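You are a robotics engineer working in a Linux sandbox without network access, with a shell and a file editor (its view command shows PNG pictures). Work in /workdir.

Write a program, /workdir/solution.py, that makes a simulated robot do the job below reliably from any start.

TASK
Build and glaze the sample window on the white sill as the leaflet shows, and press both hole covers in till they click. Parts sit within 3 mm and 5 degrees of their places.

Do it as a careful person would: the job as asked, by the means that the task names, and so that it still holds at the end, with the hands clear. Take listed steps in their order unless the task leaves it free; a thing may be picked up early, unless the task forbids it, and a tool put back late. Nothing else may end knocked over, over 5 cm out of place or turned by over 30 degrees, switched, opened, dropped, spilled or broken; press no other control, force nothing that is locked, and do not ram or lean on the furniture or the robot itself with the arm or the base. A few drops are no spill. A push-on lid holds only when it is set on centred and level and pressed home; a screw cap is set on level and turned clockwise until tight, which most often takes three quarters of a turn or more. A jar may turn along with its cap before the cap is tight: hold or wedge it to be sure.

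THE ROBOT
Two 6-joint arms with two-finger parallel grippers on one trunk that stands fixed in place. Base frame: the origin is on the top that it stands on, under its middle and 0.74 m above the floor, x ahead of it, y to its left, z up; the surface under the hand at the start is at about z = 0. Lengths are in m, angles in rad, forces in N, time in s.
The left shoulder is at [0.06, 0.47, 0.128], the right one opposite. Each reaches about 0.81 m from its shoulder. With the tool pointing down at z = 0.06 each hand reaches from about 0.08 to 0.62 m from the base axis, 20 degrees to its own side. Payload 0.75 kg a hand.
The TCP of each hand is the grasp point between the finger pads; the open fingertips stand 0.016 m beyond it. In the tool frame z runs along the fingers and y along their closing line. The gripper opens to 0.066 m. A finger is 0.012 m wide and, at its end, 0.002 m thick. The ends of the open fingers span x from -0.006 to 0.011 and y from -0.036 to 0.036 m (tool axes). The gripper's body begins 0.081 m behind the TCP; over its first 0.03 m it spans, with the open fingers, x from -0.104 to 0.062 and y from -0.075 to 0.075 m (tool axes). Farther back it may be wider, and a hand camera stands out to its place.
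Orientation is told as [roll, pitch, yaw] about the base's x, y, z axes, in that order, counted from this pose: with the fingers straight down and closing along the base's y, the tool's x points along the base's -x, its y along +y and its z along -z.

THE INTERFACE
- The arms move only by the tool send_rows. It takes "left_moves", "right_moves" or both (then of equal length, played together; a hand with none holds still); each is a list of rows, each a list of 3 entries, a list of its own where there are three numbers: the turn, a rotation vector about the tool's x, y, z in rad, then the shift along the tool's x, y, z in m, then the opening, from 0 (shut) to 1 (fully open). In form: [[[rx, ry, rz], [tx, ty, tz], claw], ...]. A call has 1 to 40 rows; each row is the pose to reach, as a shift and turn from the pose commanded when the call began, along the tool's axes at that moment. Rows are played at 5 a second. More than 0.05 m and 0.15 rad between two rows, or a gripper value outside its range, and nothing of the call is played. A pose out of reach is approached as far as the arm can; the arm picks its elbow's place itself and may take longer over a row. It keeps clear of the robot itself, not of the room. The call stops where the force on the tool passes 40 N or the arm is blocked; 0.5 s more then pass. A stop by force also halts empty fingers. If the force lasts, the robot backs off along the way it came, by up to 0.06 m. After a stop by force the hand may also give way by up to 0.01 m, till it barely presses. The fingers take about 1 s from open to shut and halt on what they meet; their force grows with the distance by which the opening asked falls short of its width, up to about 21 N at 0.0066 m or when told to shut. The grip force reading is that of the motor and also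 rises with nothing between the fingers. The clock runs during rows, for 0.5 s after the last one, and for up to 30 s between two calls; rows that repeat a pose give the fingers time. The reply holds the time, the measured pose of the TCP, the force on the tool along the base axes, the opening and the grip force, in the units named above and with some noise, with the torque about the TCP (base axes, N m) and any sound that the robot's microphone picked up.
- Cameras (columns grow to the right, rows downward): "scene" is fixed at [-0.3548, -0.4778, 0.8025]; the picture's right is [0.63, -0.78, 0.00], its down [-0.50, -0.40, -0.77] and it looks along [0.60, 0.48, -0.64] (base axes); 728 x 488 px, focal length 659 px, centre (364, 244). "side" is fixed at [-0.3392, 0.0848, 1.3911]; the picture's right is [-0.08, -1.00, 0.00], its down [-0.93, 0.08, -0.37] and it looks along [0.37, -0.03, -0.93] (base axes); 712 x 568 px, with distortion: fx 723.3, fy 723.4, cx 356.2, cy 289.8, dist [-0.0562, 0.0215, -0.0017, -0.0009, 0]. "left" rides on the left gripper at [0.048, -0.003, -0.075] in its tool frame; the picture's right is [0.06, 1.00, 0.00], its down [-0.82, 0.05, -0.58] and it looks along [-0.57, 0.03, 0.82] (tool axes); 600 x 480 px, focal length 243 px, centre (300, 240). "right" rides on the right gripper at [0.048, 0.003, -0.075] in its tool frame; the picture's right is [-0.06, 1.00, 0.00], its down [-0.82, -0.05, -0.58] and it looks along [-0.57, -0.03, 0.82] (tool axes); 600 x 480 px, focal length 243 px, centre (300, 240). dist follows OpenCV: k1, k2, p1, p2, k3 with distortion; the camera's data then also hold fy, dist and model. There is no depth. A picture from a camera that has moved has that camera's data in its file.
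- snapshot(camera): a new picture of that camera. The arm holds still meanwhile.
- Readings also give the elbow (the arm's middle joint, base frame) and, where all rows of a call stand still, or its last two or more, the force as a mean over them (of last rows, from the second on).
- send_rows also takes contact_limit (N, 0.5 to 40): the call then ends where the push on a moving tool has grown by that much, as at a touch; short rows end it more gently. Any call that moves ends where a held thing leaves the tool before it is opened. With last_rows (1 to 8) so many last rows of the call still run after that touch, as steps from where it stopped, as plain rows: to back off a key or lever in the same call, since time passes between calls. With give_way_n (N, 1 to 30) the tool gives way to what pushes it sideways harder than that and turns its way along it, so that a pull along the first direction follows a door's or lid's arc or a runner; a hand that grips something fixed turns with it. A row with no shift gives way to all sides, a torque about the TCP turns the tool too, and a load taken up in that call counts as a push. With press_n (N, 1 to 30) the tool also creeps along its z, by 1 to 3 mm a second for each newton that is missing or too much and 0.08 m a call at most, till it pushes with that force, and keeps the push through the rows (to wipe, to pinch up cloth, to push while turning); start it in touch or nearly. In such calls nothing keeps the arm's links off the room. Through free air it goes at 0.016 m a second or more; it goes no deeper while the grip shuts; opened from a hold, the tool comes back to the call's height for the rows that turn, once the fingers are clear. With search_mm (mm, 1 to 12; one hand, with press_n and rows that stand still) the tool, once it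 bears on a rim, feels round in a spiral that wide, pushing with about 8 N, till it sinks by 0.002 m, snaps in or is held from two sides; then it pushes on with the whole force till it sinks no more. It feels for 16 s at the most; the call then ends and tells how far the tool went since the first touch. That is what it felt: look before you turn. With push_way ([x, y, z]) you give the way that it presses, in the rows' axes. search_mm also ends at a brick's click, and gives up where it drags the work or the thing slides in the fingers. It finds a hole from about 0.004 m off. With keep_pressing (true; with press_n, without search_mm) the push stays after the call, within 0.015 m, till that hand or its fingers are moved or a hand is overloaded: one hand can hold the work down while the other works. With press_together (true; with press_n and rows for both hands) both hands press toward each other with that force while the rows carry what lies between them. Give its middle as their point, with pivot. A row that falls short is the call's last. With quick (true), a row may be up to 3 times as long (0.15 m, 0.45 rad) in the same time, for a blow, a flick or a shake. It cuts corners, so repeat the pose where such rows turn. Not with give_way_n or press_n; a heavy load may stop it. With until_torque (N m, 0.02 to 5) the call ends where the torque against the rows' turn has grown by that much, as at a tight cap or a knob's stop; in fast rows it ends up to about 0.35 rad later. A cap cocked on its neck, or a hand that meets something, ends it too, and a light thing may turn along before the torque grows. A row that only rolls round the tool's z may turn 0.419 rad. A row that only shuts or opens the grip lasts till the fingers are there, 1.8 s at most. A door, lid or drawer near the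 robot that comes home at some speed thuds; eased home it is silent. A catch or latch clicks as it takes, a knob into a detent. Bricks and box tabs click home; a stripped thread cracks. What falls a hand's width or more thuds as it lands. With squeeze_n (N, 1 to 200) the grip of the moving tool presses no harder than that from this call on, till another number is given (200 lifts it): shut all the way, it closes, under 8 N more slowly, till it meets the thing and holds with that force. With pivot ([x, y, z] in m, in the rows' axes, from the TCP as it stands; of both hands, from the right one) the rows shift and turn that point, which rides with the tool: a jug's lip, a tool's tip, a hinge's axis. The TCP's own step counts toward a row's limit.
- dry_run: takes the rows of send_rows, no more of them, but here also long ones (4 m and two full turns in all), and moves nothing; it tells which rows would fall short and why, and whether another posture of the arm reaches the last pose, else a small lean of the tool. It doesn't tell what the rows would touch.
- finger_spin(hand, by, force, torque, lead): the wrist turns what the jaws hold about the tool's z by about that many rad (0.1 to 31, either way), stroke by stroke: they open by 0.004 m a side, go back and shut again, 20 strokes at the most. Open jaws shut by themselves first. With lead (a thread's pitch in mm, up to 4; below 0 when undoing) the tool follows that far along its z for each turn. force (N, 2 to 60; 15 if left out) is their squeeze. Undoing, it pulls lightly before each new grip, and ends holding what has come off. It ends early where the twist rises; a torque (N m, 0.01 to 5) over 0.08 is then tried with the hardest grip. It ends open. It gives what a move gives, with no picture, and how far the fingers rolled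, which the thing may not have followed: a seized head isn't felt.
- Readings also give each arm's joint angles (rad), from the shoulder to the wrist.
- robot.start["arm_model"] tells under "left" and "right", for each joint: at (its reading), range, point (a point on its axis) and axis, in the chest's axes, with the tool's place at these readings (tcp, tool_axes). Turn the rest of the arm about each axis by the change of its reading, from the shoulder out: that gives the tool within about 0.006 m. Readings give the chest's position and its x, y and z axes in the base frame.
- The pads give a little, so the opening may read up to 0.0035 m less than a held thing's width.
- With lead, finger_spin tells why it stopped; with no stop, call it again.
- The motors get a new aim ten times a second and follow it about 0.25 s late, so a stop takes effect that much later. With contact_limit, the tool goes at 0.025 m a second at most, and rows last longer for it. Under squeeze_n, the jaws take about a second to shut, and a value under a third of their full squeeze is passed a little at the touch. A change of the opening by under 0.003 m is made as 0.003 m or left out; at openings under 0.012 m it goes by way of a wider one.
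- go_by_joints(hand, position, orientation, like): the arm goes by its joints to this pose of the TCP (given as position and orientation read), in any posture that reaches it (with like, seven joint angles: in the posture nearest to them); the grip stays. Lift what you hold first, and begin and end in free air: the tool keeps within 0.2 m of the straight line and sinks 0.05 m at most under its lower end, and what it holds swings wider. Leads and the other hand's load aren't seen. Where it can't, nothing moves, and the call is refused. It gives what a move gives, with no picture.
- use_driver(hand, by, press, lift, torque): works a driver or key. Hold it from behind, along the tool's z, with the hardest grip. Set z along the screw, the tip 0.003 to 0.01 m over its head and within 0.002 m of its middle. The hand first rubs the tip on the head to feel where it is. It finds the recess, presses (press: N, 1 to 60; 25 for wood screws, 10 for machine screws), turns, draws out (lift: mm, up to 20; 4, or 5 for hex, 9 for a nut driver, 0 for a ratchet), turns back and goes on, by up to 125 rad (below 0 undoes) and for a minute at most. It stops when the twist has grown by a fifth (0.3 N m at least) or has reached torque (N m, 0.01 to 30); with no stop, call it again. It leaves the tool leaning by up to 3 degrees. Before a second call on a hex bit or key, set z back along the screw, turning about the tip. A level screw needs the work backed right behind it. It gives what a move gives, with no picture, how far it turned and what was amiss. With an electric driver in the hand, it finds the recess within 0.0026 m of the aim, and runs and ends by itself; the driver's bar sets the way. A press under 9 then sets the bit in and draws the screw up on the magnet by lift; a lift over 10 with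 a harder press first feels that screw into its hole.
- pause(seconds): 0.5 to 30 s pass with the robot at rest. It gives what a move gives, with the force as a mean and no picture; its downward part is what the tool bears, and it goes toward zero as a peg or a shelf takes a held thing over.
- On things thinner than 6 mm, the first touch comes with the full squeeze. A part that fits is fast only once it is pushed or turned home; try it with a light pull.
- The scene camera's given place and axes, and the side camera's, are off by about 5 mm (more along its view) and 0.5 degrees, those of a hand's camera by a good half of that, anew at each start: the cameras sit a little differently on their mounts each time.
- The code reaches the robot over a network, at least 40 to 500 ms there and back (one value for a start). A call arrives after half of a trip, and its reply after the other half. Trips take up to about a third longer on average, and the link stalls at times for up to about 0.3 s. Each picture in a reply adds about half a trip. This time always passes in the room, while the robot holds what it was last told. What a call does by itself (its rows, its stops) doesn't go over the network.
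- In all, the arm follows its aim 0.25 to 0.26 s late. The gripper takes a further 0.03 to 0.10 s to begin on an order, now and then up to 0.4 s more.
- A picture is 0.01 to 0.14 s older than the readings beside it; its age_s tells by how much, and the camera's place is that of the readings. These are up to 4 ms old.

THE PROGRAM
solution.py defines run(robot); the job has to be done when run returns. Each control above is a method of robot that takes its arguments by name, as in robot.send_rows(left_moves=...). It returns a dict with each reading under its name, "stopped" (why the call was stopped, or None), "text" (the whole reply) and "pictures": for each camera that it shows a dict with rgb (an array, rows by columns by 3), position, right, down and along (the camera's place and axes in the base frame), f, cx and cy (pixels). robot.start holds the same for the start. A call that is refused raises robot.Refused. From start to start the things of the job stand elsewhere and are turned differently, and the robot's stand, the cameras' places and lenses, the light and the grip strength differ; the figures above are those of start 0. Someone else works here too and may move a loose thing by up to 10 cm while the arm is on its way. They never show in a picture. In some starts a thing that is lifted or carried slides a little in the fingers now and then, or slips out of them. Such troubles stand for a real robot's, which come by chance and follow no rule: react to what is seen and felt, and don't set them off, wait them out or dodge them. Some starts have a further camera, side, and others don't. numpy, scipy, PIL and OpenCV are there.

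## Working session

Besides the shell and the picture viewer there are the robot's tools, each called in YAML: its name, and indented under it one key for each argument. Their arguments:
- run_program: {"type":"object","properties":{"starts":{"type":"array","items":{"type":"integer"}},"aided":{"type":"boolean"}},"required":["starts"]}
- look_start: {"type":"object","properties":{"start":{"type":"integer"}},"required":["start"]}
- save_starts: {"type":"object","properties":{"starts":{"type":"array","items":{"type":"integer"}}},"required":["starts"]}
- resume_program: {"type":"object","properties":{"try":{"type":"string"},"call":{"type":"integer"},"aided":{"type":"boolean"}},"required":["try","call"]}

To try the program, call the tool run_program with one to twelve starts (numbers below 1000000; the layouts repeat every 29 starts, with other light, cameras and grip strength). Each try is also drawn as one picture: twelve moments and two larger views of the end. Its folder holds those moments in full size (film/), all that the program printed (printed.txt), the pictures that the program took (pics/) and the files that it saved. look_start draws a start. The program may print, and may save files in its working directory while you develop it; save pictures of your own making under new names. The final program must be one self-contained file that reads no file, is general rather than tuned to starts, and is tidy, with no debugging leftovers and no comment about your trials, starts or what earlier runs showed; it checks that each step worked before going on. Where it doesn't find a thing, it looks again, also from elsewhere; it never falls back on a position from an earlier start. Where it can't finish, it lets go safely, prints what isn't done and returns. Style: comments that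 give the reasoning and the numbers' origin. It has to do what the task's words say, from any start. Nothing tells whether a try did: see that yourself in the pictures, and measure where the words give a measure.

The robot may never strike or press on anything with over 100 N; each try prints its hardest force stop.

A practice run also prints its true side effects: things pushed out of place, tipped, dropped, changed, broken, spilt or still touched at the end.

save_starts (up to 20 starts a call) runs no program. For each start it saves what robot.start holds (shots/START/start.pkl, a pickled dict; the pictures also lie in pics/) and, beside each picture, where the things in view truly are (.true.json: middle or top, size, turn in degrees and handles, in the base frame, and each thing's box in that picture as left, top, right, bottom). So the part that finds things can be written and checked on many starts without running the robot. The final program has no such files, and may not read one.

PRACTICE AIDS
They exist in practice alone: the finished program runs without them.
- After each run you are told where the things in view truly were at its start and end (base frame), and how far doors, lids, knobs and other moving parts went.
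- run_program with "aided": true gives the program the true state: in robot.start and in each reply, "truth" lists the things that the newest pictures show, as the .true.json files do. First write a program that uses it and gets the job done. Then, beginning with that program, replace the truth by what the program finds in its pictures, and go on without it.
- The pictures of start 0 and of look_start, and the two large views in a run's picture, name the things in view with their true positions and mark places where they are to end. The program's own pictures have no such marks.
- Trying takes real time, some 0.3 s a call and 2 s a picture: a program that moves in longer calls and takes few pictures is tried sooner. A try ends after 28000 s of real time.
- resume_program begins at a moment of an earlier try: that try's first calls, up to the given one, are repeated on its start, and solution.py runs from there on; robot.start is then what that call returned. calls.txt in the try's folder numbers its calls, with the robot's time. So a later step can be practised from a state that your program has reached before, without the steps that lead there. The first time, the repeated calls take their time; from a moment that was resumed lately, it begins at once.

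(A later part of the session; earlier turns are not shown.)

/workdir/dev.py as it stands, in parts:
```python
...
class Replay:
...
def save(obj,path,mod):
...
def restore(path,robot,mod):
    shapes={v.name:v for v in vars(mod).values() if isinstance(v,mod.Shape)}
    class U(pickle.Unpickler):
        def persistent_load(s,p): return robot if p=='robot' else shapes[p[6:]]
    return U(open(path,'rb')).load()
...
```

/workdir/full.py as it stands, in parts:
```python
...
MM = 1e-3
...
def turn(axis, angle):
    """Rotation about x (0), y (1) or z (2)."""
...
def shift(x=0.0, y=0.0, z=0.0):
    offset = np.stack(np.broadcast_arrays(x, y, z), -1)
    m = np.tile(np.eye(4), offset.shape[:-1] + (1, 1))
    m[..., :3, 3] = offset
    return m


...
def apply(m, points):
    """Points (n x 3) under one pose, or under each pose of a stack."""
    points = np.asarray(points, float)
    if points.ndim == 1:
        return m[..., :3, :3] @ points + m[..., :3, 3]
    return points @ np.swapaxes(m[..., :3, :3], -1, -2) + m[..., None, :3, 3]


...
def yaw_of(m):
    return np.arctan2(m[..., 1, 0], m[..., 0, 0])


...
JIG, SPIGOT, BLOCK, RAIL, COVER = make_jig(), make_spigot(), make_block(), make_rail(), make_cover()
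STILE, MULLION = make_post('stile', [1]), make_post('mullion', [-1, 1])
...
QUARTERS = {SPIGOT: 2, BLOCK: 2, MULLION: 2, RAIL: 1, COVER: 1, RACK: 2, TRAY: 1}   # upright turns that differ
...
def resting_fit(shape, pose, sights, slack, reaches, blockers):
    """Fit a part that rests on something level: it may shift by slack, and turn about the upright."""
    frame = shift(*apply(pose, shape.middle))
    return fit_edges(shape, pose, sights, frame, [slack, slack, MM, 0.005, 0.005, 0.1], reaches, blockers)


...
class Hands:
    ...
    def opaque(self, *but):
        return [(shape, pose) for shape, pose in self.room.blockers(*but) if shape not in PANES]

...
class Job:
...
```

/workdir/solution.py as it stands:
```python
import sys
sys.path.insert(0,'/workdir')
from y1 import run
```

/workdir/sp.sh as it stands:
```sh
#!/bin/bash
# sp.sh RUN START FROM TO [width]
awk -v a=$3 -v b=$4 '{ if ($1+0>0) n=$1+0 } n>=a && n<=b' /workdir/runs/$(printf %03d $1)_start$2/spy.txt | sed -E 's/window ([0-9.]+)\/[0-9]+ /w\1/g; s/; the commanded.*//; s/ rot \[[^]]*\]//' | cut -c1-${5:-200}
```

```bash
cd /workdir; grep "PLAN right stile" runs/031_start23/spy.txt; ./sp.sh 31 23 300 333 190 | head -48; ./sp.sh 31 23 366 392 170
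```

```text
301 PLAN right stile right from [ 324. -527.   53.] tilt -0/-0 w 36 pad [0.0 0.0 66.0] cost 0.0 direct (0s, t=400)
378 PLAN right stile right from [ 421. -359.   53.] tilt 0/0 w 36 pad [0.0 0.0 66.0] cost 0.0 direct (0s, t=533)
390 PLAN right stile right from [ 421. -359.   53.] tilt 0/0 w 36 pad [0.0 0.0 66.0] cost 0.0 direct (0s, t=552)
  300 l dz 45.0 miss [0.7 -0.4 0.8] Fz -5  
  301 seated w0.83[-0.8 0.1 -0.2] stile 0.82/147 [0.5 -0.7 0.1 0.3 0.1 -0.0] 
  truth [0.342, 0.193, 0.092] yaw -90.0 tilt 0 [0.04, 0.144]
301 PLAN right stile right from [ 324. -527.   53.] tilt -0/-0 w 36 pad [0.0 0.0 66.0] cost 0.0 direct (0s, t=400)
  302 l to [343. 450. 287.]  
  303 r to [ 325. -524.  125.]  
  304 _loose stile 0.53/99 [2.2 0.5 0.4 -0.2 -0.0 0.6] 
  305 r dz -23.6 miss [0.4 -0.3 0.0] Fz 5  
  306 r dz -14.0 miss [0.1 0.0 -0.3] Fz 4  
  307 r dz -9.7 miss [0.2 -0.1 0.3] Fz 5  
  308 _loose stile 0.52/127 [-1.6 -0.1 -0.3 -0.1 0.2 -0.2] 
  310 grip 0.0 -> 35.5 moved [-0.7 -0.0 -0.8] 
  311 r dz 15.0 miss [-0.8 0.7 -2.4] Fz -9  
  312 r to [ 344. -158.  181.]  
  313 held w0.86[-0.8 -0.3 -0.4] stile 0.47/94 [0.0 -0.1 -0.2 0.1 -0.2 0.0] slid [0.0 -0.2 -0.2] AT [4.4 -1.2 65.5 0.3 -1.8 -0.6] TRUE [ 4 -2 64] t1
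  314 r dz -26.5 miss [2.2 -1.8 -0.2] Fz 3  
  315 held w0.86[-0.5 -0.1 0.0] stile 0.47/94 [0.1 -0.0 -0.0 0.2 -0.1 0.2] slid [0.1 -0.0 -0.1] AT [1.8 -2.0 38.5 -0.4 -0.4 -0.2] TRUE [ 3 -2 37] t0
  316 r dz -9.5 miss [0.0 0.2 -0.4] Fz 4  
  317 r stir miss [2.7 2.6 8.9] Fz 5  
  318 held w0.86[-0.7 -0.3 -0.3] stile 0.49/91 [-0.2 0.0 2.9 -0.1 2.0 -0.1] slid [0.3 -0.2 0.9] AT [2.5 1.4 26.8 0.0 -0.4 -0.5] TRUE [ 3  1 25] t0
318 RETRY right stile [2.7 1.4 26.8 0.0 -0.4 -0.5]
  319 r dz 19.2 miss [-0.5 -0.9 -0.3] Fz -5  
  320 held w0.87[-0.2 -0.3 -0.2] stile 0.45/90 [-0.4 -0.1 0.1 -0.1 0.5 0.1] slid [-0.4 0.1 0.5] AT [1.4 0.3 45.5 -0.5 -0.3 -0.3] TRUE [ 3  0 44] t0
  321 r dz -6.5 miss [1.0 0.1 0.6] Fz 1  
  322 held w0.88[-0.8 -0.5 -0.2] stile 0.44/93 [0.6 0.4 0.9 0.4 0.4 0.2] slid [-0.1 0.1 0.1] AT [1.6 0.3 39.5 -0.1 0.0 -0.5] TRUE [ 3  0 38] t1
  323 r dz -10.5 miss [1.3 0.1 1.7] Fz 2  
  324 r stir miss [3.2 2.8 8.8] Fz 10  
  325 held w0.86[-0.7 -0.3 -0.1] stile 0.46/90 [-0.3 0.1 2.2 -0.5 2.5 0.1] slid [0.5 -0.5 1.3] AT [2.4 0.6 26.7 -0.3 -0.7 -0.1] TRUE [ 3  1 25] t1
325 RETRY right stile [2.6 0.6 26.7 -0.3 -0.7 -0.1]
  326 r dz 19.3 miss [-0.7 -0.8 -2.6] Fz -8  
  327 held w0.87[-0.7 -0.3 -0.2] stile 0.49/99 [-0.4 -0.0 0.2 -0.6 0.6 0.3] slid [-0.4 0.2 0.6] AT [1.6 -0.6 43.3 -1.1 -0.4 -0.4] TRUE [ 3  0 42] t1
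  328 r dz -4.3 miss [0.4 -0.2 0.3] Fz 1  
  329 held w0.85[-0.8 0.0 0.1] stile 0.48/97 [-0.0 -0.0 0.0 -0.6 0.0 0.3] slid [-0.0 0.0 0.0] AT [0.5 1.0 39.0 -0.1 -0.2 0.2] TRUE [ 2  1 38] t0
  330 r dz -10.0 miss [0.6 1.0 -0.2] Fz 3  
  331 r stir miss [1.9 2.6 8.8] Fz 3  
  332 held w0.83[-0.6 -0.4 -0.4] stile 0.43/88 [0.2 -0.0 -0.1 -0.7 1.1 0.2] slid [0.2 -0.1 1.1] AT [1.6 3.1 26.8 -0.2 -0.6 0.0] TRUE [ 3  3 25] t0
332 RETRY right stile [1.8 3.1 26.8 -0.2 -0.6 0.0]
  333 r dz 19.2 miss [-0.5 -1.0 -1.3] Fz -8  
  366 r stir miss [1.6 6.6 11.7] Fz 11  
  367 held w0.80[-0.8 -0.3 -0.3] stile 0.59/120 [0.4 0.3 0.1 -0.5 3.9 0.3] slid [0.4 -0.1 3.9] AT [1.6 -1.1 29.2 -2.2 -0.6 -0.4] TRUE [ 3  0 25] t0
367 RETRY right stile [1.7 -1.1 29.2 -2.2 -0.6 -0.4]
  368 r dz 16.8 miss [-0.7 -0.3 -2.3] Fz -8  
  369 held w0.84[-0.9 -0.6 -0.3] stile 0.58/119 [0.1 0.3 -0.1 -0.3 -0.1 0.2] slid [0.1 -0.1 -0.1] AT [1.1 -1.2 43.7 -2.0 -0.4 -0.5] TRUE [ 2 -1 40] t0
369 TROUBLE the right stile does not go in
  370 r to [ 422. -365.  117.]  
  371 held stile 0.49/101 [0.8 0.0 -0.1 -0.3 0.3 0.1] slid [0.7 -0.4 0.3]
  372 r dz -23.9 miss [0.8 1.5 0.8] Fz 3  
  373 r dz -10.8 miss [0.4 0.2 0.4] Fz 4  
  374 r dz -9.4 miss [1.8 2.4 6.8] Fz 18  
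  376 grip 50.5 -> 50.7 moved [0.0 -0.0 0.3] 
  377 r dz 41.9 miss [-0.7 -0.6 -0.6] Fz -7  
  378 _loose stile 0.69/123 [1.2 -3.2 1.4 -0.4 -0.0 -0.7] 
378 PLAN right stile right from [ 421. -359.   53.] tilt 0/0 w 36 pad [0.0 0.0 66.0] cost 0.0 direct (0s, t=533)
  379 r to [ 423. -366.  131.]  
  380 _loose stile 0.51/103 [-5.4 0.3 0.2 -0.0 0.0 0.0] 
  381 r dz -29.3 miss [0.6 -0.2 -0.8] Fz 5  
  382 r dz -13.2 miss [0.1 0.1 -0.3] Fz 4  
  383 r dz -9.7 miss [-0.6 -0.9 -0.5] Fz 4  
  384 _loose stile 0.39/120 [2.0 0.1 -0.3 0.0 -0.1 0.3] 
384 TROUBLE the stile is not where it was
  385 r to [ 421. -352.  179.]  
  387 r to [ 416. -361.  184.]  
  389 r to [ 428. -366.  187.]  
390 search 3 views 5s: stile [ 421 -359   53] up1.0
390 fallen 0s same
390 PLAN right stile right from [ 421. -359.   53.] tilt 0/0 w 36 pad [0.0 0.0 66.0] cost 0.0 direct (0s, t=552)
  391 r to [ 423. -350.  130.]  
  392 _loose stile 0.92/189 [0.3 -0.4 0.1 -0.0 0.1 -0.1] 
```

```bash
cd /workdir; python -c "
import cv2,numpy as np
a=[cv2.imread('runs/031_start23/o%d.jpg'%n)[200:800,300:900] for n in (304,392)]
cv2.imwrite('v/a.jpg',np.hstack(a))"; grep -h "_loose" runs/0{26,28,30,31}_*/spy.txt | awk '{split($4,a,"/"); k=$3; if (a[1]+0==0 && $5 ~ /\//) split($5,a,"/"); print k, a[1]}' | python -c "
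import sys,collections,numpy as np
D=collections.defaultdict(list)
for l in sys.stdin:
    k,v=l.split()[:2]; D[k].append(float(v))
for k,v in D.items(): print(k,len(v),np.sort(v)[:12],np.median(v))"
```

```text
spigot 205 [0.46 0.52 0.56 0.56 0.57 0.57 0.6  0.62 0.62 0.62 0.64 0.64] 0.8
settin 248 [0.   0.04 0.1  0.38 0.59 0.68 0.69 0.7  0.7  0.7  0.7  0.72] 0.87
stile 158 [0.39 0.51 0.52 0.53 0.67 0.68 0.68 0.69 0.7  0.7  0.71 0.71] 0.83
mullio 50 [0.62 0.62 0.68 0.68 0.72 0.72 0.73 0.75 0.75 0.76 0.76 0.76] 0.81
green 58 [0.72 0.73 0.73 0.74 0.75 0.75 0.75 0.75 0.76 0.77 0.77 0.77] 0.815
blue 58 [0.49 0.65 0.68 0.7  0.72 0.74 0.75 0.77 0.79 0.8  0.8  0.81] 0.855
head 50 [0.95 0.95 0.96 0.96 0.96 0.96 0.96 0.96 0.96 0.96 0.97 0.97] 0.98
hole 146 [0.   0.02 0.03 0.6  0.6  0.66 0.66 0.67 0.68 0.69 0.69 0.7 ] 0.85
```

View /workdir/v/a.jpg

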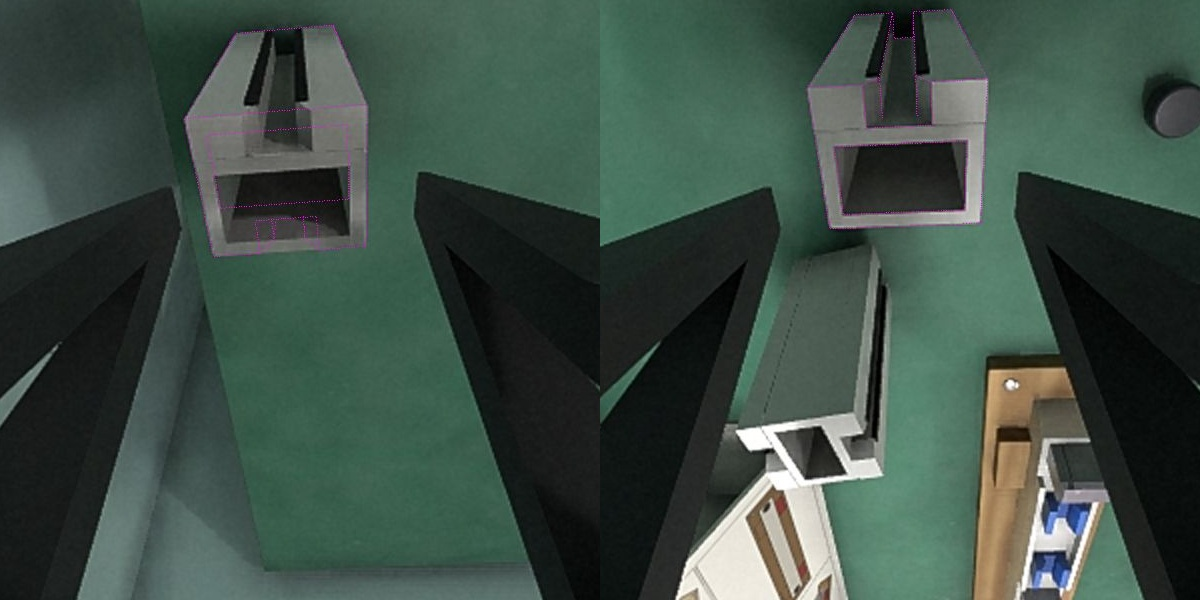

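```bash
cd /workdir; export OMP_NUM_THREADS=1; cat > q1.py <<'E'
# collect the close views before each take
import sys,dev,full,pickle,types
from full import *
for run in sys.argv[1:]:
    robot=dev.Replay('/workdir/runs/'+run); job=Job(robot); D=[]; old=Hands.see_loose
    def see(s,view,thing,slack):
        old(s,view,thing,slack)
        if slack>5*MM and thing.shape in(SPIGOT,BLOCK,STILE,MULLION): D.append((robot.n,view,view.pose,thing.shape,thing.pose,s.opaque(thing)))
    Hands.see_loose=see
    try: job.run()
    except dev.End as e: print(e)
    Hands.see_loose=old; dev.save(D,'/tmp/q1_%s.pkl'%run,full); print(run,len(D),flush=True)
E
(timeout 570 python q1.py 031_start23 031_start19 031_start20 031_start21 > /tmp/a.txt 2>&1 & timeout 570 python q1.py 031_start22 031_start24 031_start25 031_start26 > /tmp/b.txt 2>&1; wait); grep 031 /tmp/a.txt /tmp/b.txt
cat > q2.py <<'E'
import dev,full,glob,collections
from full import *
R=collections.defaultdict(list)
for f in sorted(glob.glob('/tmp/q1_*')):
    for n,view,cam,shape,pose,bl in dev.restore(f,None,full):
        if pose[2,2]<.9: continue
        S=[(view,cam)]; own=resting_fit(shape,pose,S,2*MM,(3,2),bl); mid=shift(*apply(pose,shape.middle)); g={}
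        for sh in ([STILE,MULLION] if shape in(STILE,MULLION) else [shape]):
            for q in range(QUARTERS.get(sh,4)):
                if sh is shape and q==0: continue
                st=mid@turn(2,yaw_of(pose)+q*np.pi/2)@shift(*-sh.middle)
                g[sh.name[:3]+str(q)]=max(resting_fit(sh,st@shift(x*MM),S,4*MM,(9,6,4,3,2),bl).gain for x in((0,) if sh is shape else(-4.35,4.35)))/own.gain
        k=max(g,key=g.get); R[shape.name].append('%.2f%s'%(g[k],k))
        if g[k]>.85: print(f[-12:],n,shape.name,'merit %.2f'%own.merit,{a:round(b,2) for a,b in g.items()})
for k,v in R.items(): print(k,len(v),sorted(v)[::-1][:10])
E
python q2.py
```

```text
/tmp/a.txt:031_start23 14
/tmp/a.txt:031_start19 11
/tmp/a.txt:031_start20 11
/tmp/a.txt:031_start21 13
/tmp/b.txt:031_start22 11
/tmp/b.txt:031_start24 13
/tmp/b.txt:031_start25 11
/tmp/b.txt:031_start26 10
_start20.pkl 272 stile merit 0.85 {'sti1': np.float64(0.25), 'sti2': np.float64(0.45), 'sti3': np.float64(0.25), 'mul0': np.float64(0.9), 'mul1': np.float64(0.12)}
_start20.pkl 296 mullion merit 0.77 {'sti0': np.float64(0.46), 'sti1': np.float64(0.0), 'sti2': np.float64(0.89), 'sti3': np.float64(-0.02), 'mul1': np.float64(0.08)}
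_start21.pkl 353 stile merit 0.91 {'sti1': np.float64(0.16), 'sti2': np.float64(0.31), 'sti3': np.float64(0.09), 'mul0': np.float64(0.91), 'mul1': np.float64(0.05)}
_start21.pkl 410 mullion merit 0.90 {'sti0': np.float64(0.37), 'sti1': np.float64(0.12), 'sti2': np.float64(0.92), 'sti3': np.float64(0.13), 'mul1': np.float64(-0.02)}
_start22.pkl 410 mullion merit 0.93 {'sti0': np.float64(0.53), 'sti1': np.float64(0.14), 'sti2': np.float64(0.87), 'sti3': np.float64(0.09), 'mul1': np.float64(-0.06)}
_start23.pkl 304 stile merit 0.53 {'sti1': np.float64(-0.05), 'sti2': np.float64(3.03), 'sti3': np.float64(-0.37), 'mul0': np.float64(2.5), 'mul1': np.float64(-0.5)}
_start23.pkl 380 stile merit 0.52 {'sti1': np.float64(0.89), 'sti2': np.float64(3.12), 'sti3': np.float64(0.94), 'mul0': np.float64(1.63), 'mul1': np.float64(0.32)}
_start23.pkl 392 stile merit 0.91 {'sti1': np.float64(0.07), 'sti2': np.float64(0.4), 'sti3': np.float64(-0.02), 'mul0': np.float64(0.86), 'mul1': np.float64(-0.14)}
_start24.pkl 319 stile merit 0.85 {'sti1': np.float64(0.13), 'sti2': np.float64(0.39), 'sti3': np.float64(0.08), 'mul0': np.float64(0.87), 'mul1': np.float64(-0.08)}
_start26.pkl 269 mullion merit 0.89 {'sti0': np.float64(0.6), 'sti1': np.float64(-0.02), 'sti2': np.float64(0.87), 'sti3': np.float64(0.03), 'mul1': np.float64(-0.12)}
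spigot 26 ['0.16spi1', '0.14spi1', '0.06spi1', '-0.83spi1', '-0.71spi1', '-0.71spi1', '-0.47spi1', '-0.47spi1', '-0.45spi1', '-0.35spi1']
setting block 34 ['-0.43set1', '-0.41set1', '-0.35set1', '-0.35set1', '-0.34set1', '-0.33set1', '-0.33set1', '-0.32set1', '-0.32set1', '-0.32set1']
stile 24 ['3.12sti2', '3.03sti2', '0.91mul0', '0.90mul0', '0.87mul0', '0.86mul0', '0.84mul0', '0.84mul0', '0.82mul0', '0.82mul0']
mullion 8 ['0.92sti2', '0.89sti2', '0.87sti2', '0.87sti2', '0.85sti0', '0.83sti0', '0.83sti0', '0.78sti2']
```

```bash
cd /workdir && ls && wc -l src/* && cat dev.py && cat y1.py && cat ed.py && cat from.json
```

```text
__pycache__
a1.py
a2.py
a3.py
b1.py
b1b.py
b2.py
b3.py
b4.py
b5.py
base.py
bund.py
c1.py
cal0.py
cv.py
d1.py
d2.py
d3.py
d4.py
d5.py
dev.py
e1.py
e2.py
e3.py
e4.py
e5.py
e6.py
e7.py
ed.py
ef.py
ex0.py
f1.py
from.json
full.py
g1.py
g2.py
g3.py
g4.py
g5.py
g6.py
g7.py
geo.py
h0.py
h1.py
h2.py
h3.py
h4.py
h5.py
k0.py
k1.py
l3.py
l4.py
l5.py
l6.py
lag.py
lag2.py
lg.py
m1.py
m2.py
mon.py
msill.py
old
p1.py
pics
q1.py
q2.py
r1.py
rp.py
runs
shots
show.sh
sillfit.pkl
sillfit2.pkl
sim.py
sm.sh
solution.py
sp.sh
spy.py
src
st.py
start0
sv.py
t1.py
t2.py
t3.py
t4.py
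t5.py
tr.py
v
w1.py
w2.py
w3.py
w4.py
x1.py
x2.py
x3.py
x4.py
x5.py
x6.py
x7.py
x8.py
x9.py
y1.py
y2.py
z1.json
z1.py
z2.json
z2.py
   150 src/10_geom.py
   257 src/20_shapes.py
   304 src/30_vision.py
   176 src/40_arm.py
   301 src/50_room.py
   108 src/60_calib.py
   239 src/65_find.py
   130 src/70_survey.py
   226 src/80_plan.py
    41 src/85_places.py
   315 src/90_hands.py
    95 src/95_job.py
  2342 total
import glob, os, pickle, signal, time, sys, numpy as np, cv2
np.set_printoptions(precision=2,suppress=True,linewidth=200)
def source(upto='99'):
    return ''.join(open(f).read() for f in sorted(glob.glob('/workdir/src/*.py')) if os.path.basename(f)[:2]<=upto)
def load(g,upto='99'):
    for f in sorted(glob.glob('/workdir/src/*.py')):
        if os.path.basename(f)[:2]<=upto: exec(compile(open(f).read(),f,'exec'),g)
class Refused(Exception): pass
class Still:
    Refused=Refused
    def __init__(s,start): s.start=start
def draw(g,view,camera,shape,pose,im=None,sc=1,col=(255,0,255),blockers=()):
    if im is None: im=cv2.resize(view.rgb[...,::-1],None,fx=sc,fy=sc,interpolation=cv2.INTER_CUBIC)
    _,uv,_=g['edge_samples'](view,camera,shape,pose,blockers,spacing=2.5/sc); q=((uv+.5)*sc-.5).round().astype(int); im[q[:,1],q[:,0]]=col
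    return im
def build(upto='99'):
    open('/workdir/full.py','w').write(source(upto))
def pack(r):
    r=dict(r)
    if r.get('pictures'): r['pictures']={k:{**c,'rgb':cv2.imencode('.png',np.asarray(c['rgb']),[cv2.IMWRITE_PNG_COMPRESSION,1])[1]} for k,c in r['pictures'].items()}
    return r
def unpack(r):
    r=dict(r)
    if r.get('pictures'): r['pictures']={k:{**c,'rgb':cv2.imdecode(c['rgb'],1)} for k,c in r['pictures'].items()}
    return r
def alarm(*a): raise End('dev alarm')
class Logged:
    def __init__(s,robot,n=0,limit=400,seconds=900):
        s.limit=limit; s.seconds=seconds; s.t0=time.time(); signal.signal(signal.SIGALRM,alarm); signal.alarm(int(seconds+900)); s.r=robot; s.start=robot.start; s.Refused=robot.Refused; s.f=open('log.pkl','wb'); s.n=n; s.put('start',{},robot.start); s.truth=robot.start.get('truth')
    def put(s,name,k,r): pickle.dump((name,k,pack(r)),s.f); s.f.flush()
    def __getattr__(s,name):
        if name.startswith('_'): raise AttributeError(name)
        def f(**k):
            s.n+=1
            if s.n>s.limit or time.time()-s.t0>s.seconds: raise End('dev limit: %d calls, %.0f s'%(s.n,time.time()-s.t0))
            try: r=getattr(s.r,name)(**k)
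            except s.Refused as e: s.put(name,k,{'refused':str(e)}); raise
            s.put(name,k,r)
            if name=='snapshot': s.truth=r.get('truth')
            return r
        return f
def rundir(run): return glob.glob('/workdir/runs/%03d_*'%run)[0] if isinstance(run,int) else run
def readlog(run):
    out=[]; f=open(rundir(run)+'/log.pkl','rb')
    while True:
        try: out.append(pickle.load(f))
        except EOFError: return out
class End(BaseException): pass
class Replay:
    Refused=Refused
    def __init__(s,run,n=0,stop=None):
        s.L=readlog(run); s.start=unpack(s.L[0][2]); s.n=n; s.stop=stop; s.truth=s.start.get('truth')
    def __getattr__(s,name):
        if name.startswith('_'): raise AttributeError(name)
        def f(**k):
            s.n+=1
            if s.n>=len(s.L) or s.n==s.stop: raise End('end of log at %d'%s.n)
            nm,kk,r=s.L[s.n]
            if nm!=name or set(k)!=set(kk): raise End('diverged at %d: %s %s for %s %s'%(s.n,name,list(k),nm,list(kk)))
            if 'refused' in r: raise Refused(r['refused'])
            if name=='snapshot': s.truth=r.get('truth')
            return unpack(r)
        return f
def save(obj,path,mod):
    class P(pickle.Pickler):
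        def persistent_id(s,o):
            if isinstance(o,(Logged,Replay,Still)): return 'robot'
            if isinstance(o,mod.Shape): return 'shape:'+o.name
        def reducer_override(s,o):
            if isinstance(o,mod.View): [vars(o).pop(k,0) for k in('classes','tone','_classes')]
            return NotImplemented
    with open(path,'wb') as f: P(f).dump(obj)
def restore(path,robot,mod):
    shapes={v.name:v for v in vars(mod).values() if isinstance(v,mod.Shape)}
    class U(pickle.Unpickler):
        def persistent_load(s,p): return robot if p=='robot' else shapes[p[6:]]
    return U(open(path,'rb')).load()
def stub(module):
    build(); open('/workdir/solution.py','w').write("import sys\nsys.path.insert(0,'/workdir')\nfrom %s import run\n"%module)
NAMES={'frame spigot':'SPIGOT','white window stile':'STILE','white window mullion':'MULLION','blue setting block':'BLOCK','green tinted pane':'GREEN_PANE','blue tinted pane':'BLUE_PANE','white head rail':'RAIL','black hole cover':'COVER'}
def truth(mod,things):
    out=[]
    for t in things:
        if t['name'] in NAMES:
            sh=getattr(mod,NAMES[t['name']]); out.append((sh,mod.shift(*t['centre'])@mod.turn(2,t['yaw']*mod.DEG)@mod.shift(*-sh.middle)))
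    return out
import spy,dev,full,sys,os,json
FROM=json.load(open('/workdir/from.json'))
def run(robot):
    if FROM:
        robot=dev.Logged(robot,n=int(FROM[-7:-4]),limit=2500,seconds=2400); job=dev.restore(FROM,robot,full)
    else:
        robot=dev.Logged(robot,limit=1500,seconds=2400); job=full.Job(robot)
    spy.install(robot,job)
    try: job.run()
    finally: sys.stdout.flush()
def sub(f,a,b,n=1):
    p='/workdir/src/'+f+'.py'; s=open(p).read(); assert s.count(a)>=1,(f,a); open(p,'w').write(s.replace(a,b) if n==0 else s.replace(a,b,n))
def between(f,a,b,new):
    p='/workdir/src/'+f+'.py'; s=open(p).read(); i=s.index(a); j=s.index(b,i) if b else len(s); open(p,'w').write(s[:i]+new+s[j:])
null
```

```bash
cd /workdir && cat src/90_hands.py
```

```text
# ---------------------------------------------------------------------------
# Taking, carrying and seating parts
# ---------------------------------------------------------------------------

TIPS = np.array([3.5, 0, 16.3]) * MM    # the middle of the shut fingertips, in the tool frame


def offset(pose, goal):
    """By how much pose misses goal: the shift of its origin and the turn, in the base's axes."""
    return np.r_[pose[:3, 3] - goal[:3, 3], to_twist(pose @ inverse(goal))[3:]]


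def between_pads(in_hand, grasp):
    """The part's pose in the tool once the pads have centred it and turned it square to them."""
    twist = to_twist(shift(*-PAD) @ in_hand @ grasp @ shift(*PAD)) * [1, 0, 1, 0, 1, 0]
    return shift(*PAD) @ from_twist(twist) @ shift(*-PAD) @ inverse(grasp)


def leaning(end, along, height, tilt):
    """A pane's pose over its seat, with the lower corner at that end (1 or -1) moved along
    toward its groove and up by height, and the other corner raised by tilt."""
    corner = shift(end * PANE_HALF * MM)
    return corner @ shift(end * along, 0, height) @ turn(1, end * tilt) @ inverse(corner)


class Insertion:
    """Lowers a held part into its place, looking again at each stage: the arm's errors change
    with its posture, and the part may slide in the fingers at any time."""

    def __init__(self, hands, arm, seat, place):
        self.hands, self.arm, self.seat, self.place = hands, arm, seat, place
        self.thing, self.entry = arm.holding, place.entry
        self.rim = apply(seat, [0, 0, self.entry])
        self.aim = seat     # the seat as this arm has to aim for it
        heights = self.entry + np.array([0.03, 0.02, 0.013])
        self.hover = max(heights[in_range(arm.solve(self.tool(shift(z=heights))))], default=heights[-1])
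        hands.room.travel(arm, arm.solve(self.tool(shift(z=self.hover))))
        poses = [shift(z=self.hover / 2), np.eye(4)] + (self.hook()[:1] if self.thing.shape in PANES else [])
        self.watched = place.watched and hands.room.watch(arm, self.rim, seat, self.tool(np.array(poses)))
        self.look()

    def tool(self, pose):
        """The tool's pose that has the part at this pose over its seat."""
        return self.aim @ pose @ inverse(self.thing.in_hand)

    def miss(self):
        return offset(self.arm.pose() @ self.thing.in_hand, self.aim)

    def look(self, guided=False):
        headroom = max(self.miss()[2], 0) + 3 * MM
        self.aim = inverse(self.hands.see_held(self.arm, self.rim, self.watched, headroom, guided)) @ self.seat

    def is_in(self, height, guided=False):
        """Whether no corner is further than height from where it belongs: a part that has
        caught on a rim swings between the pads, and its other side sinks on."""
        self.look(guided)
        corners, miss = self.thing.shape.corners, self.miss()
        proud = apply(self.arm.pose() @ self.thing.in_hand, corners) - apply(self.aim, corners)
        return proud[:, 2].max() < height and norm(miss[:2]) < 5 * MM and norm(miss[3:5]) < 6 * DEG

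    def hook(self):
        """A pane has 1.8 mm of play along its length and no chamfer to guide it. So one corner goes
        in first, 4 mm short of its groove's bottom, and moves up to that before the other follows.
        It leans the way that keeps the joints further from their stops."""
        def ease(poses):
            joints = self.arm.solve(self.tool(np.array(poses)))
            return np.nan_to_num(np.minimum(joints - JOINT_LOW, JOINT_HIGH - joints), nan=-1).min()

        steps = ((-2.3, 5, 6), (-2.3, -8, 6), (1.5, -8, 6), (1.5, -13, 0))
        return max(([leaning(end, along * MM, self.entry + up * MM, tilt * DEG) for along, up, tilt in steps]
                    for end in (-1, 1)), key=ease)

    def attempt(self, aside):
        """Tells whether the part went all the way down, aimed that far aside."""
        arm, room, entry = self.arm, self.hands.room, self.entry

        def move(pose, **options):
            self.hands.move(arm, shift(*aside) @ self.tool(pose), **options)

        if room.intrusion(self.tool(np.eye(4)), arm.gap) > 3 * MM:
            raise Trouble(f'the {self.place.name} has shifted too far in the fingers')
        move(shift(z=entry + 0.013))
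        self.look()
        depth = min(entry, 0.008)       # well past the chamfers, which are 2 to 5 mm high
        if self.thing.shape in PANES:
            for n, pose in enumerate(self.hook()):
                move(pose, pace=0.004, free=n == 0)
        else:
            move(shift(z=entry + 0.003))
            stopped = arm.stir(shift(*aside) @ self.tool(shift(z=entry - depth - 0.5 * MM)), 0.8 * MM)
            if stopped:
                raise Trouble(stopped)
        if not self.is_in(entry - 0.45 * depth):
            return False
        guided = entry > 0.02
        if guided:
            move(shift(z=0.016), pace=0.008, free=False)
            self.look(guided)
        move(shift(z=-0.002), pace=0.005, free=False)
        if self.is_in(2 * MM, guided):
            return True
        # Pushed with 10 N and this near, it is past every rim; a clear pane's height shows no better.
        move(shift(z=-0.005), pace=0.005, free=False)
        return self.is_in(min(9 * MM, 0.55 * entry), guided)

    def draw_back(self):
        rise = min(self.entry + 0.02, self.hover) - self.miss()[2]
        self.hands.move(self.arm, shift(z=rise) @ self.arm.pose())
        self.look()


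class Hands:
    def __init__(self, room, jig, places):
        self.room, self.jig, self.places = room, jig, places

    def move(self, arm, goal, **options):
        stopped = arm.glide(goal, **options)
        if stopped:
            raise Trouble(stopped)

    def see_loose(self, view, thing, slack):
        """Correct a resting part's pose from a close picture."""
        sights, blockers = [(view, view.pose)], self.opaque(thing)
        reaches = (12, 8, 6, 4, 3, 2) if slack > 3 * MM else (6, 4, 3, 2)
        steps = np.array([[0, 0], [1, 0], [-1, 0], [0, 1], [0, -1]]) * slack
        fit = best_fit((resting_fit(thing.shape, shift(*step) @ thing.pose, sights, slack, reaches, blockers)
                        for step in steps), 0.65)
        if fit.merit < 0.45:
            thing.lose()
            raise Trouble(f'the {thing.shape.name} is not where it was')
        thing.pose, thing.clearness = fit.pose, fit.merit

    def see_window(self, view, near):
        """The correction that brings this picture's arm into line with the sill, near that point."""
        room = self.room
        built = joined([(JIG, np.eye(4))] + [(p.shape, p.pose) for p in self.places if p.thing])
        blockers = [(a.holding.shape, a.pose() @ a.holding.in_hand) for a in room.arms if a.holding]
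        blockers += self.opaque(*[thing for thing in room.things if thing.fixed])
        fit = fit_edges(built, self.jig.pose, [(view, view.pose)], shift(*near),
                        [3 * MM, 3 * MM, 2 * MM, 0.01, 0.01, 0.01], (8, 6, 4, 3, 2), blockers)
        return self.jig.pose @ inverse(fit.pose) if fit.merit > 0.4 else np.eye(4)

    def sights(self, arm, near, watched):
        """New pictures with their cameras' poses, brought into line with the sill near that point.
        A watching hand sees what the working one can't: how far a long part, which that one's
        camera sees end on, sticks out each way."""
        views = [arm.look()] + [self.room.other(arm).look() for _ in range(watched)]
        for view in views:
            view.blockers = [self.room.hand(self.room.other(view.arm))]
        return [(view, view.pose if near is None else self.see_window(view, near) @ view.pose) for view in views]

    def opaque(self, *but):
        return [(shape, pose) for shape, pose in self.room.blockers(*but) if shape not in PANES]

    def see_held(self, arm, near=None, watched=False, headroom=1.0, guided=False):
        """Correct the pose of a part in the hand, where it may have slid down by up to headroom,
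        been pushed up or, unless it is guided, swung between the pads. Tells the correction for
        the arm near that point of the window."""
        thing, sights = arm.holding, self.sights(arm, near, watched)
        tool, blockers = sights[0][1] @ inverse(arm.mount), self.opaque(thing)
        pads = tool @ shift(*PAD)
        pads = pads @ turn(1, np.arctan2(-pads[2, 0], -pads[2, 2]))     # z as nearly down as the pads allow
        square = inverse(pads) @ tool @ between_pads(thing.in_hand, thing.grasp)
        # One camera's depth is 2 mm unsure, and must not pass for a slide to the side.
        sigma = np.array([(2 if watched else 0.7) * MM, 0.5 * MM, 2 * MM, 0.007, 0.04, 0.01])

        def fits(slides, swings):
            for slide, swing in itertools.product(slides, swings):
                start = pads @ shift(z=slide * MM) @ turn(1, swing * DEG) @ square
                yield fit_edges(thing.shape, start, sights, pads, sigma, (10, 7, 5, 3, 2), blockers)

        def change(fit):
            """In units of what the edges can't tell from no change: 1.5 mm and 2 degrees."""
            moved = to_twist(inverse(pads) @ fit.pose @ inverse(square))
            return max(norm(moved[:3]) / (1.5 * MM), abs(moved[4]) / (2 * DEG)), moved[2]

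        def merit(fit):
            """A slide is rare, so it has to fit clearly better; and the pads must still be on the part."""
            size, down = change(fit)
            if down > headroom or box_distance(apply(inverse(fit.pose), pads[None, :3, 3]), thing.shape.bulk) > 9 * MM:
                return 0
            return fit.merit - 0.1 * ramp(size, 1, 3)

        # The camera rides with the part. So if its edges show where they did, and about as
        # clearly, it hasn't moved; a wider search could only mistake the background for it.
        fit = fit_edges(thing.shape, pads @ square, sights, pads, sigma * [1, 1, 0.5, 1, 0.4, 1], (4, 3, 2), blockers)
        if fit.merit < max(0.8 * thing.clearness, 0.45) or change(fit)[0] > 1:
            fit, score = best_of(itertools.chain([fit], fits((0, 5, 10, 15, 20, -5, -10), [0])), merit,
                                 max(0.95 * thing.clearness, 0.75))
            if score < 0.75 * thing.clearness and not guided:
                fit, score = best_of([fit, *fits((0, 7, 14, -7, -15), (-6, 6, -13, 13, -22, 22))], merit)
            if score < 0.38:
                raise Trouble(f'the {thing.shape.name} does not show in the hand as it should')
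        thing.clearness = (thing.clearness + fit.merit) / 2
        thing.in_hand = inverse(tool) @ fit.pose
        return sights[0][1] @ inverse(sights[0][0].pose)

    def take(self, carry):
        """Tells whether the part was taken; it isn't if it stands otherwise than the plan supposed."""
        room, arm, thing = self.room, carry.arm, carry.thing
        thing.pose = carry.start
        room.park(room.other(arm))
        arm.opening = carry.width + SPARE
        room.travel(arm, arm.solve(thing.pose @ carry.grasp @ shift(z=-BACK_OFF)))
        self.see_loose(arm.look(), thing, 6 * MM)
        if thing.shape is COVER and abs(thing.pose[2, 2]) > 0.9:    # round, so its turn means nothing
            thing.pose = shift(*(thing.pose - carry.start)[:3, 3]) @ carry.start
        moved = offset(thing.pose, carry.start)
        if norm(moved[:3]) > 8 * MM or norm(moved[3:]) > 8 * DEG:
            return False
        tool = thing.pose @ carry.grasp
        for back in (0.024, 0.01, 0, 0, 0, 0):
            self.move(arm, tool @ shift(z=-back))
            # A stretched arm may overshoot, and a block leaves the fingertips only 1.5 mm over the sill.
            if back == 0 and (np.abs(offset(arm.pose(), tool)[:3]) < np.array([2.5, 2.5, 1.8]) * MM).all():
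                break
        self.see_loose(arm.look(), thing, 2 * MM)
        arm.grip(0)
        # The pads give by up to 3.5 mm.
        if not -3.7 * MM < arm.gap - carry.width < 1.5 * MM:
            raise Trouble(f'the fingers did not close on the {thing.shape.name}')
        arm.holding, thing.grasp = thing, carry.grasp
        thing.in_hand = between_pads(inverse(arm.pose()) @ thing.pose, carry.grasp)
        self.move(arm, shift(z=carry.rise) @ arm.pose())
        return True

    def let_go(self, arm, spare):
        thing = arm.holding
        thing.pose = arm.pose() @ thing.in_hand
        arm.grip(arm.gap + MM + spare)
        arm.holding = thing.in_hand = None
        self.move(arm, arm.pose() @ shift(z=-BACK_OFF), pace=0.008)

    def set_down(self, arm, pose):
        thing, heights = arm.holding, np.array([0.035, 0.018, 0.008, -0.001])
        tools = shift(z=heights) @ pose @ inverse(thing.in_hand)
        self.room.travel(arm, arm.solve(tools[0]))
        watched = thing.shape in PANES and self.room.watch(arm, apply(pose, thing.shape.middle), pose, tools)
        try:
            self.see_held(arm, watched=watched)
        except Trouble:
            # If it has slid, it meets the table early, which only pushes it back up.
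            thing.in_hand = inverse(thing.grasp)
        for height in heights[1:]:
            stopped = arm.glide(shift(z=height) @ pose @ inverse(thing.in_hand), pace=0.007, free=height > 0)
            if stopped and self.room.lowest(arm, arm.pose()) > 0.015:
                raise Trouble(stopped)
            if stopped:
                break
        self.let_go(arm, SPARE)
        thing.pose = grounded(thing.shape, pose)
        self.see_loose(arm.look(), thing, 4 * MM)

    def seat(self, arm, seat, place):
        thing, insertion = arm.holding, Insertion(self, arm, seat, place)
        # The pads centre the part along their closing line. Across that the picture may be off by
        # more than the chamfers take up (2 mm), so further tries aim to either side.
        along = arm.pose()[:3, 1] * [1, 1, 0]
        for across, on in ((0, 0), (0, 0), (1.5, 0), (-1.5, 0), (0, 1.3), (0, -1.3), (3, 0), (-3, 0)):
            if insertion.attempt((across * np.cross(along, Z) + on * along) * MM):
                self.let_go(arm, place.spare)
                return self.check_seated(arm, thing, seat, place, insertion.watched)
            insertion.draw_back()
        raise Trouble(f'the {place.name} does not go in')

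    def check_seated(self, arm, thing, seat, place, watched):
        sights = self.sights(arm, apply(seat, [0, 0, place.entry]), watched)
        frame = shift(*apply(seat, thing.shape.middle))
        fits = (fit_edges(thing.shape, shift(z=up * MM) @ seat, sights, frame,
                          [0.5 * MM, 0.5 * MM, 2 * MM, 0.01, 0.01, 0.01], (6, 4, 3, 2), self.opaque(thing))
                for up in (0, 4, 8))
        # It was felt to be down, so a higher pose has to fit clearly better.
        fit = best_of(fits, lambda some: some.merit - 0.08 * ramp(offset(some.pose, seat)[2], 2 * MM, 4 * MM), 0.7)[0]
        miss = offset(fit.pose, seat)
        if fit.merit < 0.4:
            thing.lose()
            raise Trouble(f'the {place.name} does not show in its place')
        thing.pose = fit.pose
        # Nothing can lie below its seat, so that much of a miss is the camera's.
        if norm(np.r_[miss[:2], max(miss[2], 0)]) > 2.7 * MM or norm(miss[3:5]) > 4 * DEG:
            raise Trouble(f'the {place.name} does not sit right')
        thing.pose, thing.fixed, place.thing = seat, True, thing

    def press(self, arm, place):
        """Push a cover home with the shut fingertips, a little harder each time, till it clicks.
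        The soft arm presses with about 2 N for each millimetre that it is aimed too deep."""
        link, top = self.room.link, apply(self.jig.pose @ place.pose, [0, 0, COVER_TOP * MM])
        arm.grip(0)
        aim = apply(inverse(self.see_window(arm.look(), top)), top)
        tool = shift(*(aim - apply(arm.pose(), TIPS))) @ arm.pose()
        for height in (0.018, 0.007):
            self.move(arm, shift(z=height) @ tool)
        for depth in np.arange(0.002, 0.033, 0.003):
            stopped = arm.glide(shift(z=-depth) @ tool, pace=0.005, free=False)
            if stopped or link.clicks > place.clicks_before:
                break
        self.move(arm, shift(z=0.035) @ tool)

    def recover(self, arm):
        """After a step went wrong: end with the hand empty and clear of what it worked on."""
        thing = arm.holding
        if thing and arm.gap < 3 * MM:
            thing.pose = arm.pose() @ thing.in_hand
            thing.lose()
            arm.holding = thing.in_hand = None
        elif thing:
            pose = resting_place(self.room, arm)
            if pose is None:
                raise Hopeless(f'there is no room to set the {thing.shape.name} down')
            self.set_down(arm, pose)
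        elif arm.opening == 0 and arm.gap > 3 * MM:
            arm.grip(arm.gap + SPARE)
            arm.glide(arm.pose() @ shift(z=-BACK_OFF))
```

```bash
cd /workdir && cat src/95_job.py
```

```text
# ---------------------------------------------------------------------------
# The job
# ---------------------------------------------------------------------------

class Job:
    def __init__(self, robot):
        self.room = Room(robot)
        self.survey = Survey(self.room)
        self.places = window()
        self.hands = Hands(self.room, self.survey.jig, self.places)
        self.latest = None      # the part that was last taken

    def planner(self, part, place):
        return Planner(self.room, part, place, self.survey.jig.pose @ place.pose)

    def plan(self, place):
        """Like parts are shared out from left to right, as their places are."""
        loose = [part for part in self.survey.parts if not part.fixed]
        own = [part for part in loose if part.shape is place.shape]
        own.sort(key=lambda part: (part is not self.latest, -part.middle()[1]))
        for part in own:
            carry = self.planner(part, place).choose()
            if carry:
                return carry
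        # Other parts stand too close for the hand: set one aside.
        skin = apply(own[0].pose, place.shape.skin)
        gaps = {other: box_distance(apply(inverse(other.pose), skin), other.shape.bulk)
                for other in loose if other is not own[0]}
        for other in sorted(gaps, key=gaps.get):
            its_place = next(p for p in self.places if p.shape is other.shape and not p.thing)
            carry = gaps[other] < 0.08 and self.planner(other, its_place).by_the_table(RESTS[other.shape][0])
            if carry:
                return carry
        raise Hopeless(f'no hand can bring the {place.name} to its place')

    def step(self, place):
        """One carry toward filling this place."""
        hands, room = self.hands, self.room
        for arm in room.arms:
            hands.recover(arm)
        self.survey.find_missing()
        carry = self.plan(place)
        self.latest = carry.thing
        try:
            if not hands.take(carry):
                return
        except Trouble:
            carry.thing.failed.append((carry.arm, carry.start @ carry.grasp))
            raise
        carry.thing.failed.clear()
        if not carry.place:
            return hands.set_down(carry.arm, carry.pose)
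        place.clicks_before = room.link.clicks
        hands.seat(carry.arm, carry.pose, place)
        for _ in range(3):
            if place.shape is COVER and room.link.clicks == place.clicks_before:
                hands.press(carry.arm, place)
        place.done = place.shape is not COVER or room.link.clicks > place.clicks_before

    def fill(self, place):
        for _ in range(12):
            if place.thing:
                return
            try:
                self.step(place)
            except Trouble as trouble:
                print(f'{place.name}: {trouble}')
        if not place.thing:
            raise Hopeless(f'the {place.name} could not be seated')

    def finish(self):
        for arm in self.room.arms:
            try:
                self.hands.recover(arm)
                self.room.park(arm)
            except (Trouble, Hopeless) as trouble:
                print(f'The {arm.side} hand could not be put away: {trouble}')

    def run(self):
        try:
            if self.survey.calibration is None:
                self.survey.run()
            for place in self.places:
                self.fill(place)
        except Exception as trouble:    # whatever it is, the hands must still be put away
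            print(f'Stopped: {trouble!r}')
        self.finish()
        undone = [place.name for place in self.places if not place.done]
        print('Not done: ' + ', '.join(undone) if undone else 'The window is built and both covers have clicked.')


def run(robot):
    Job(robot).run()
```

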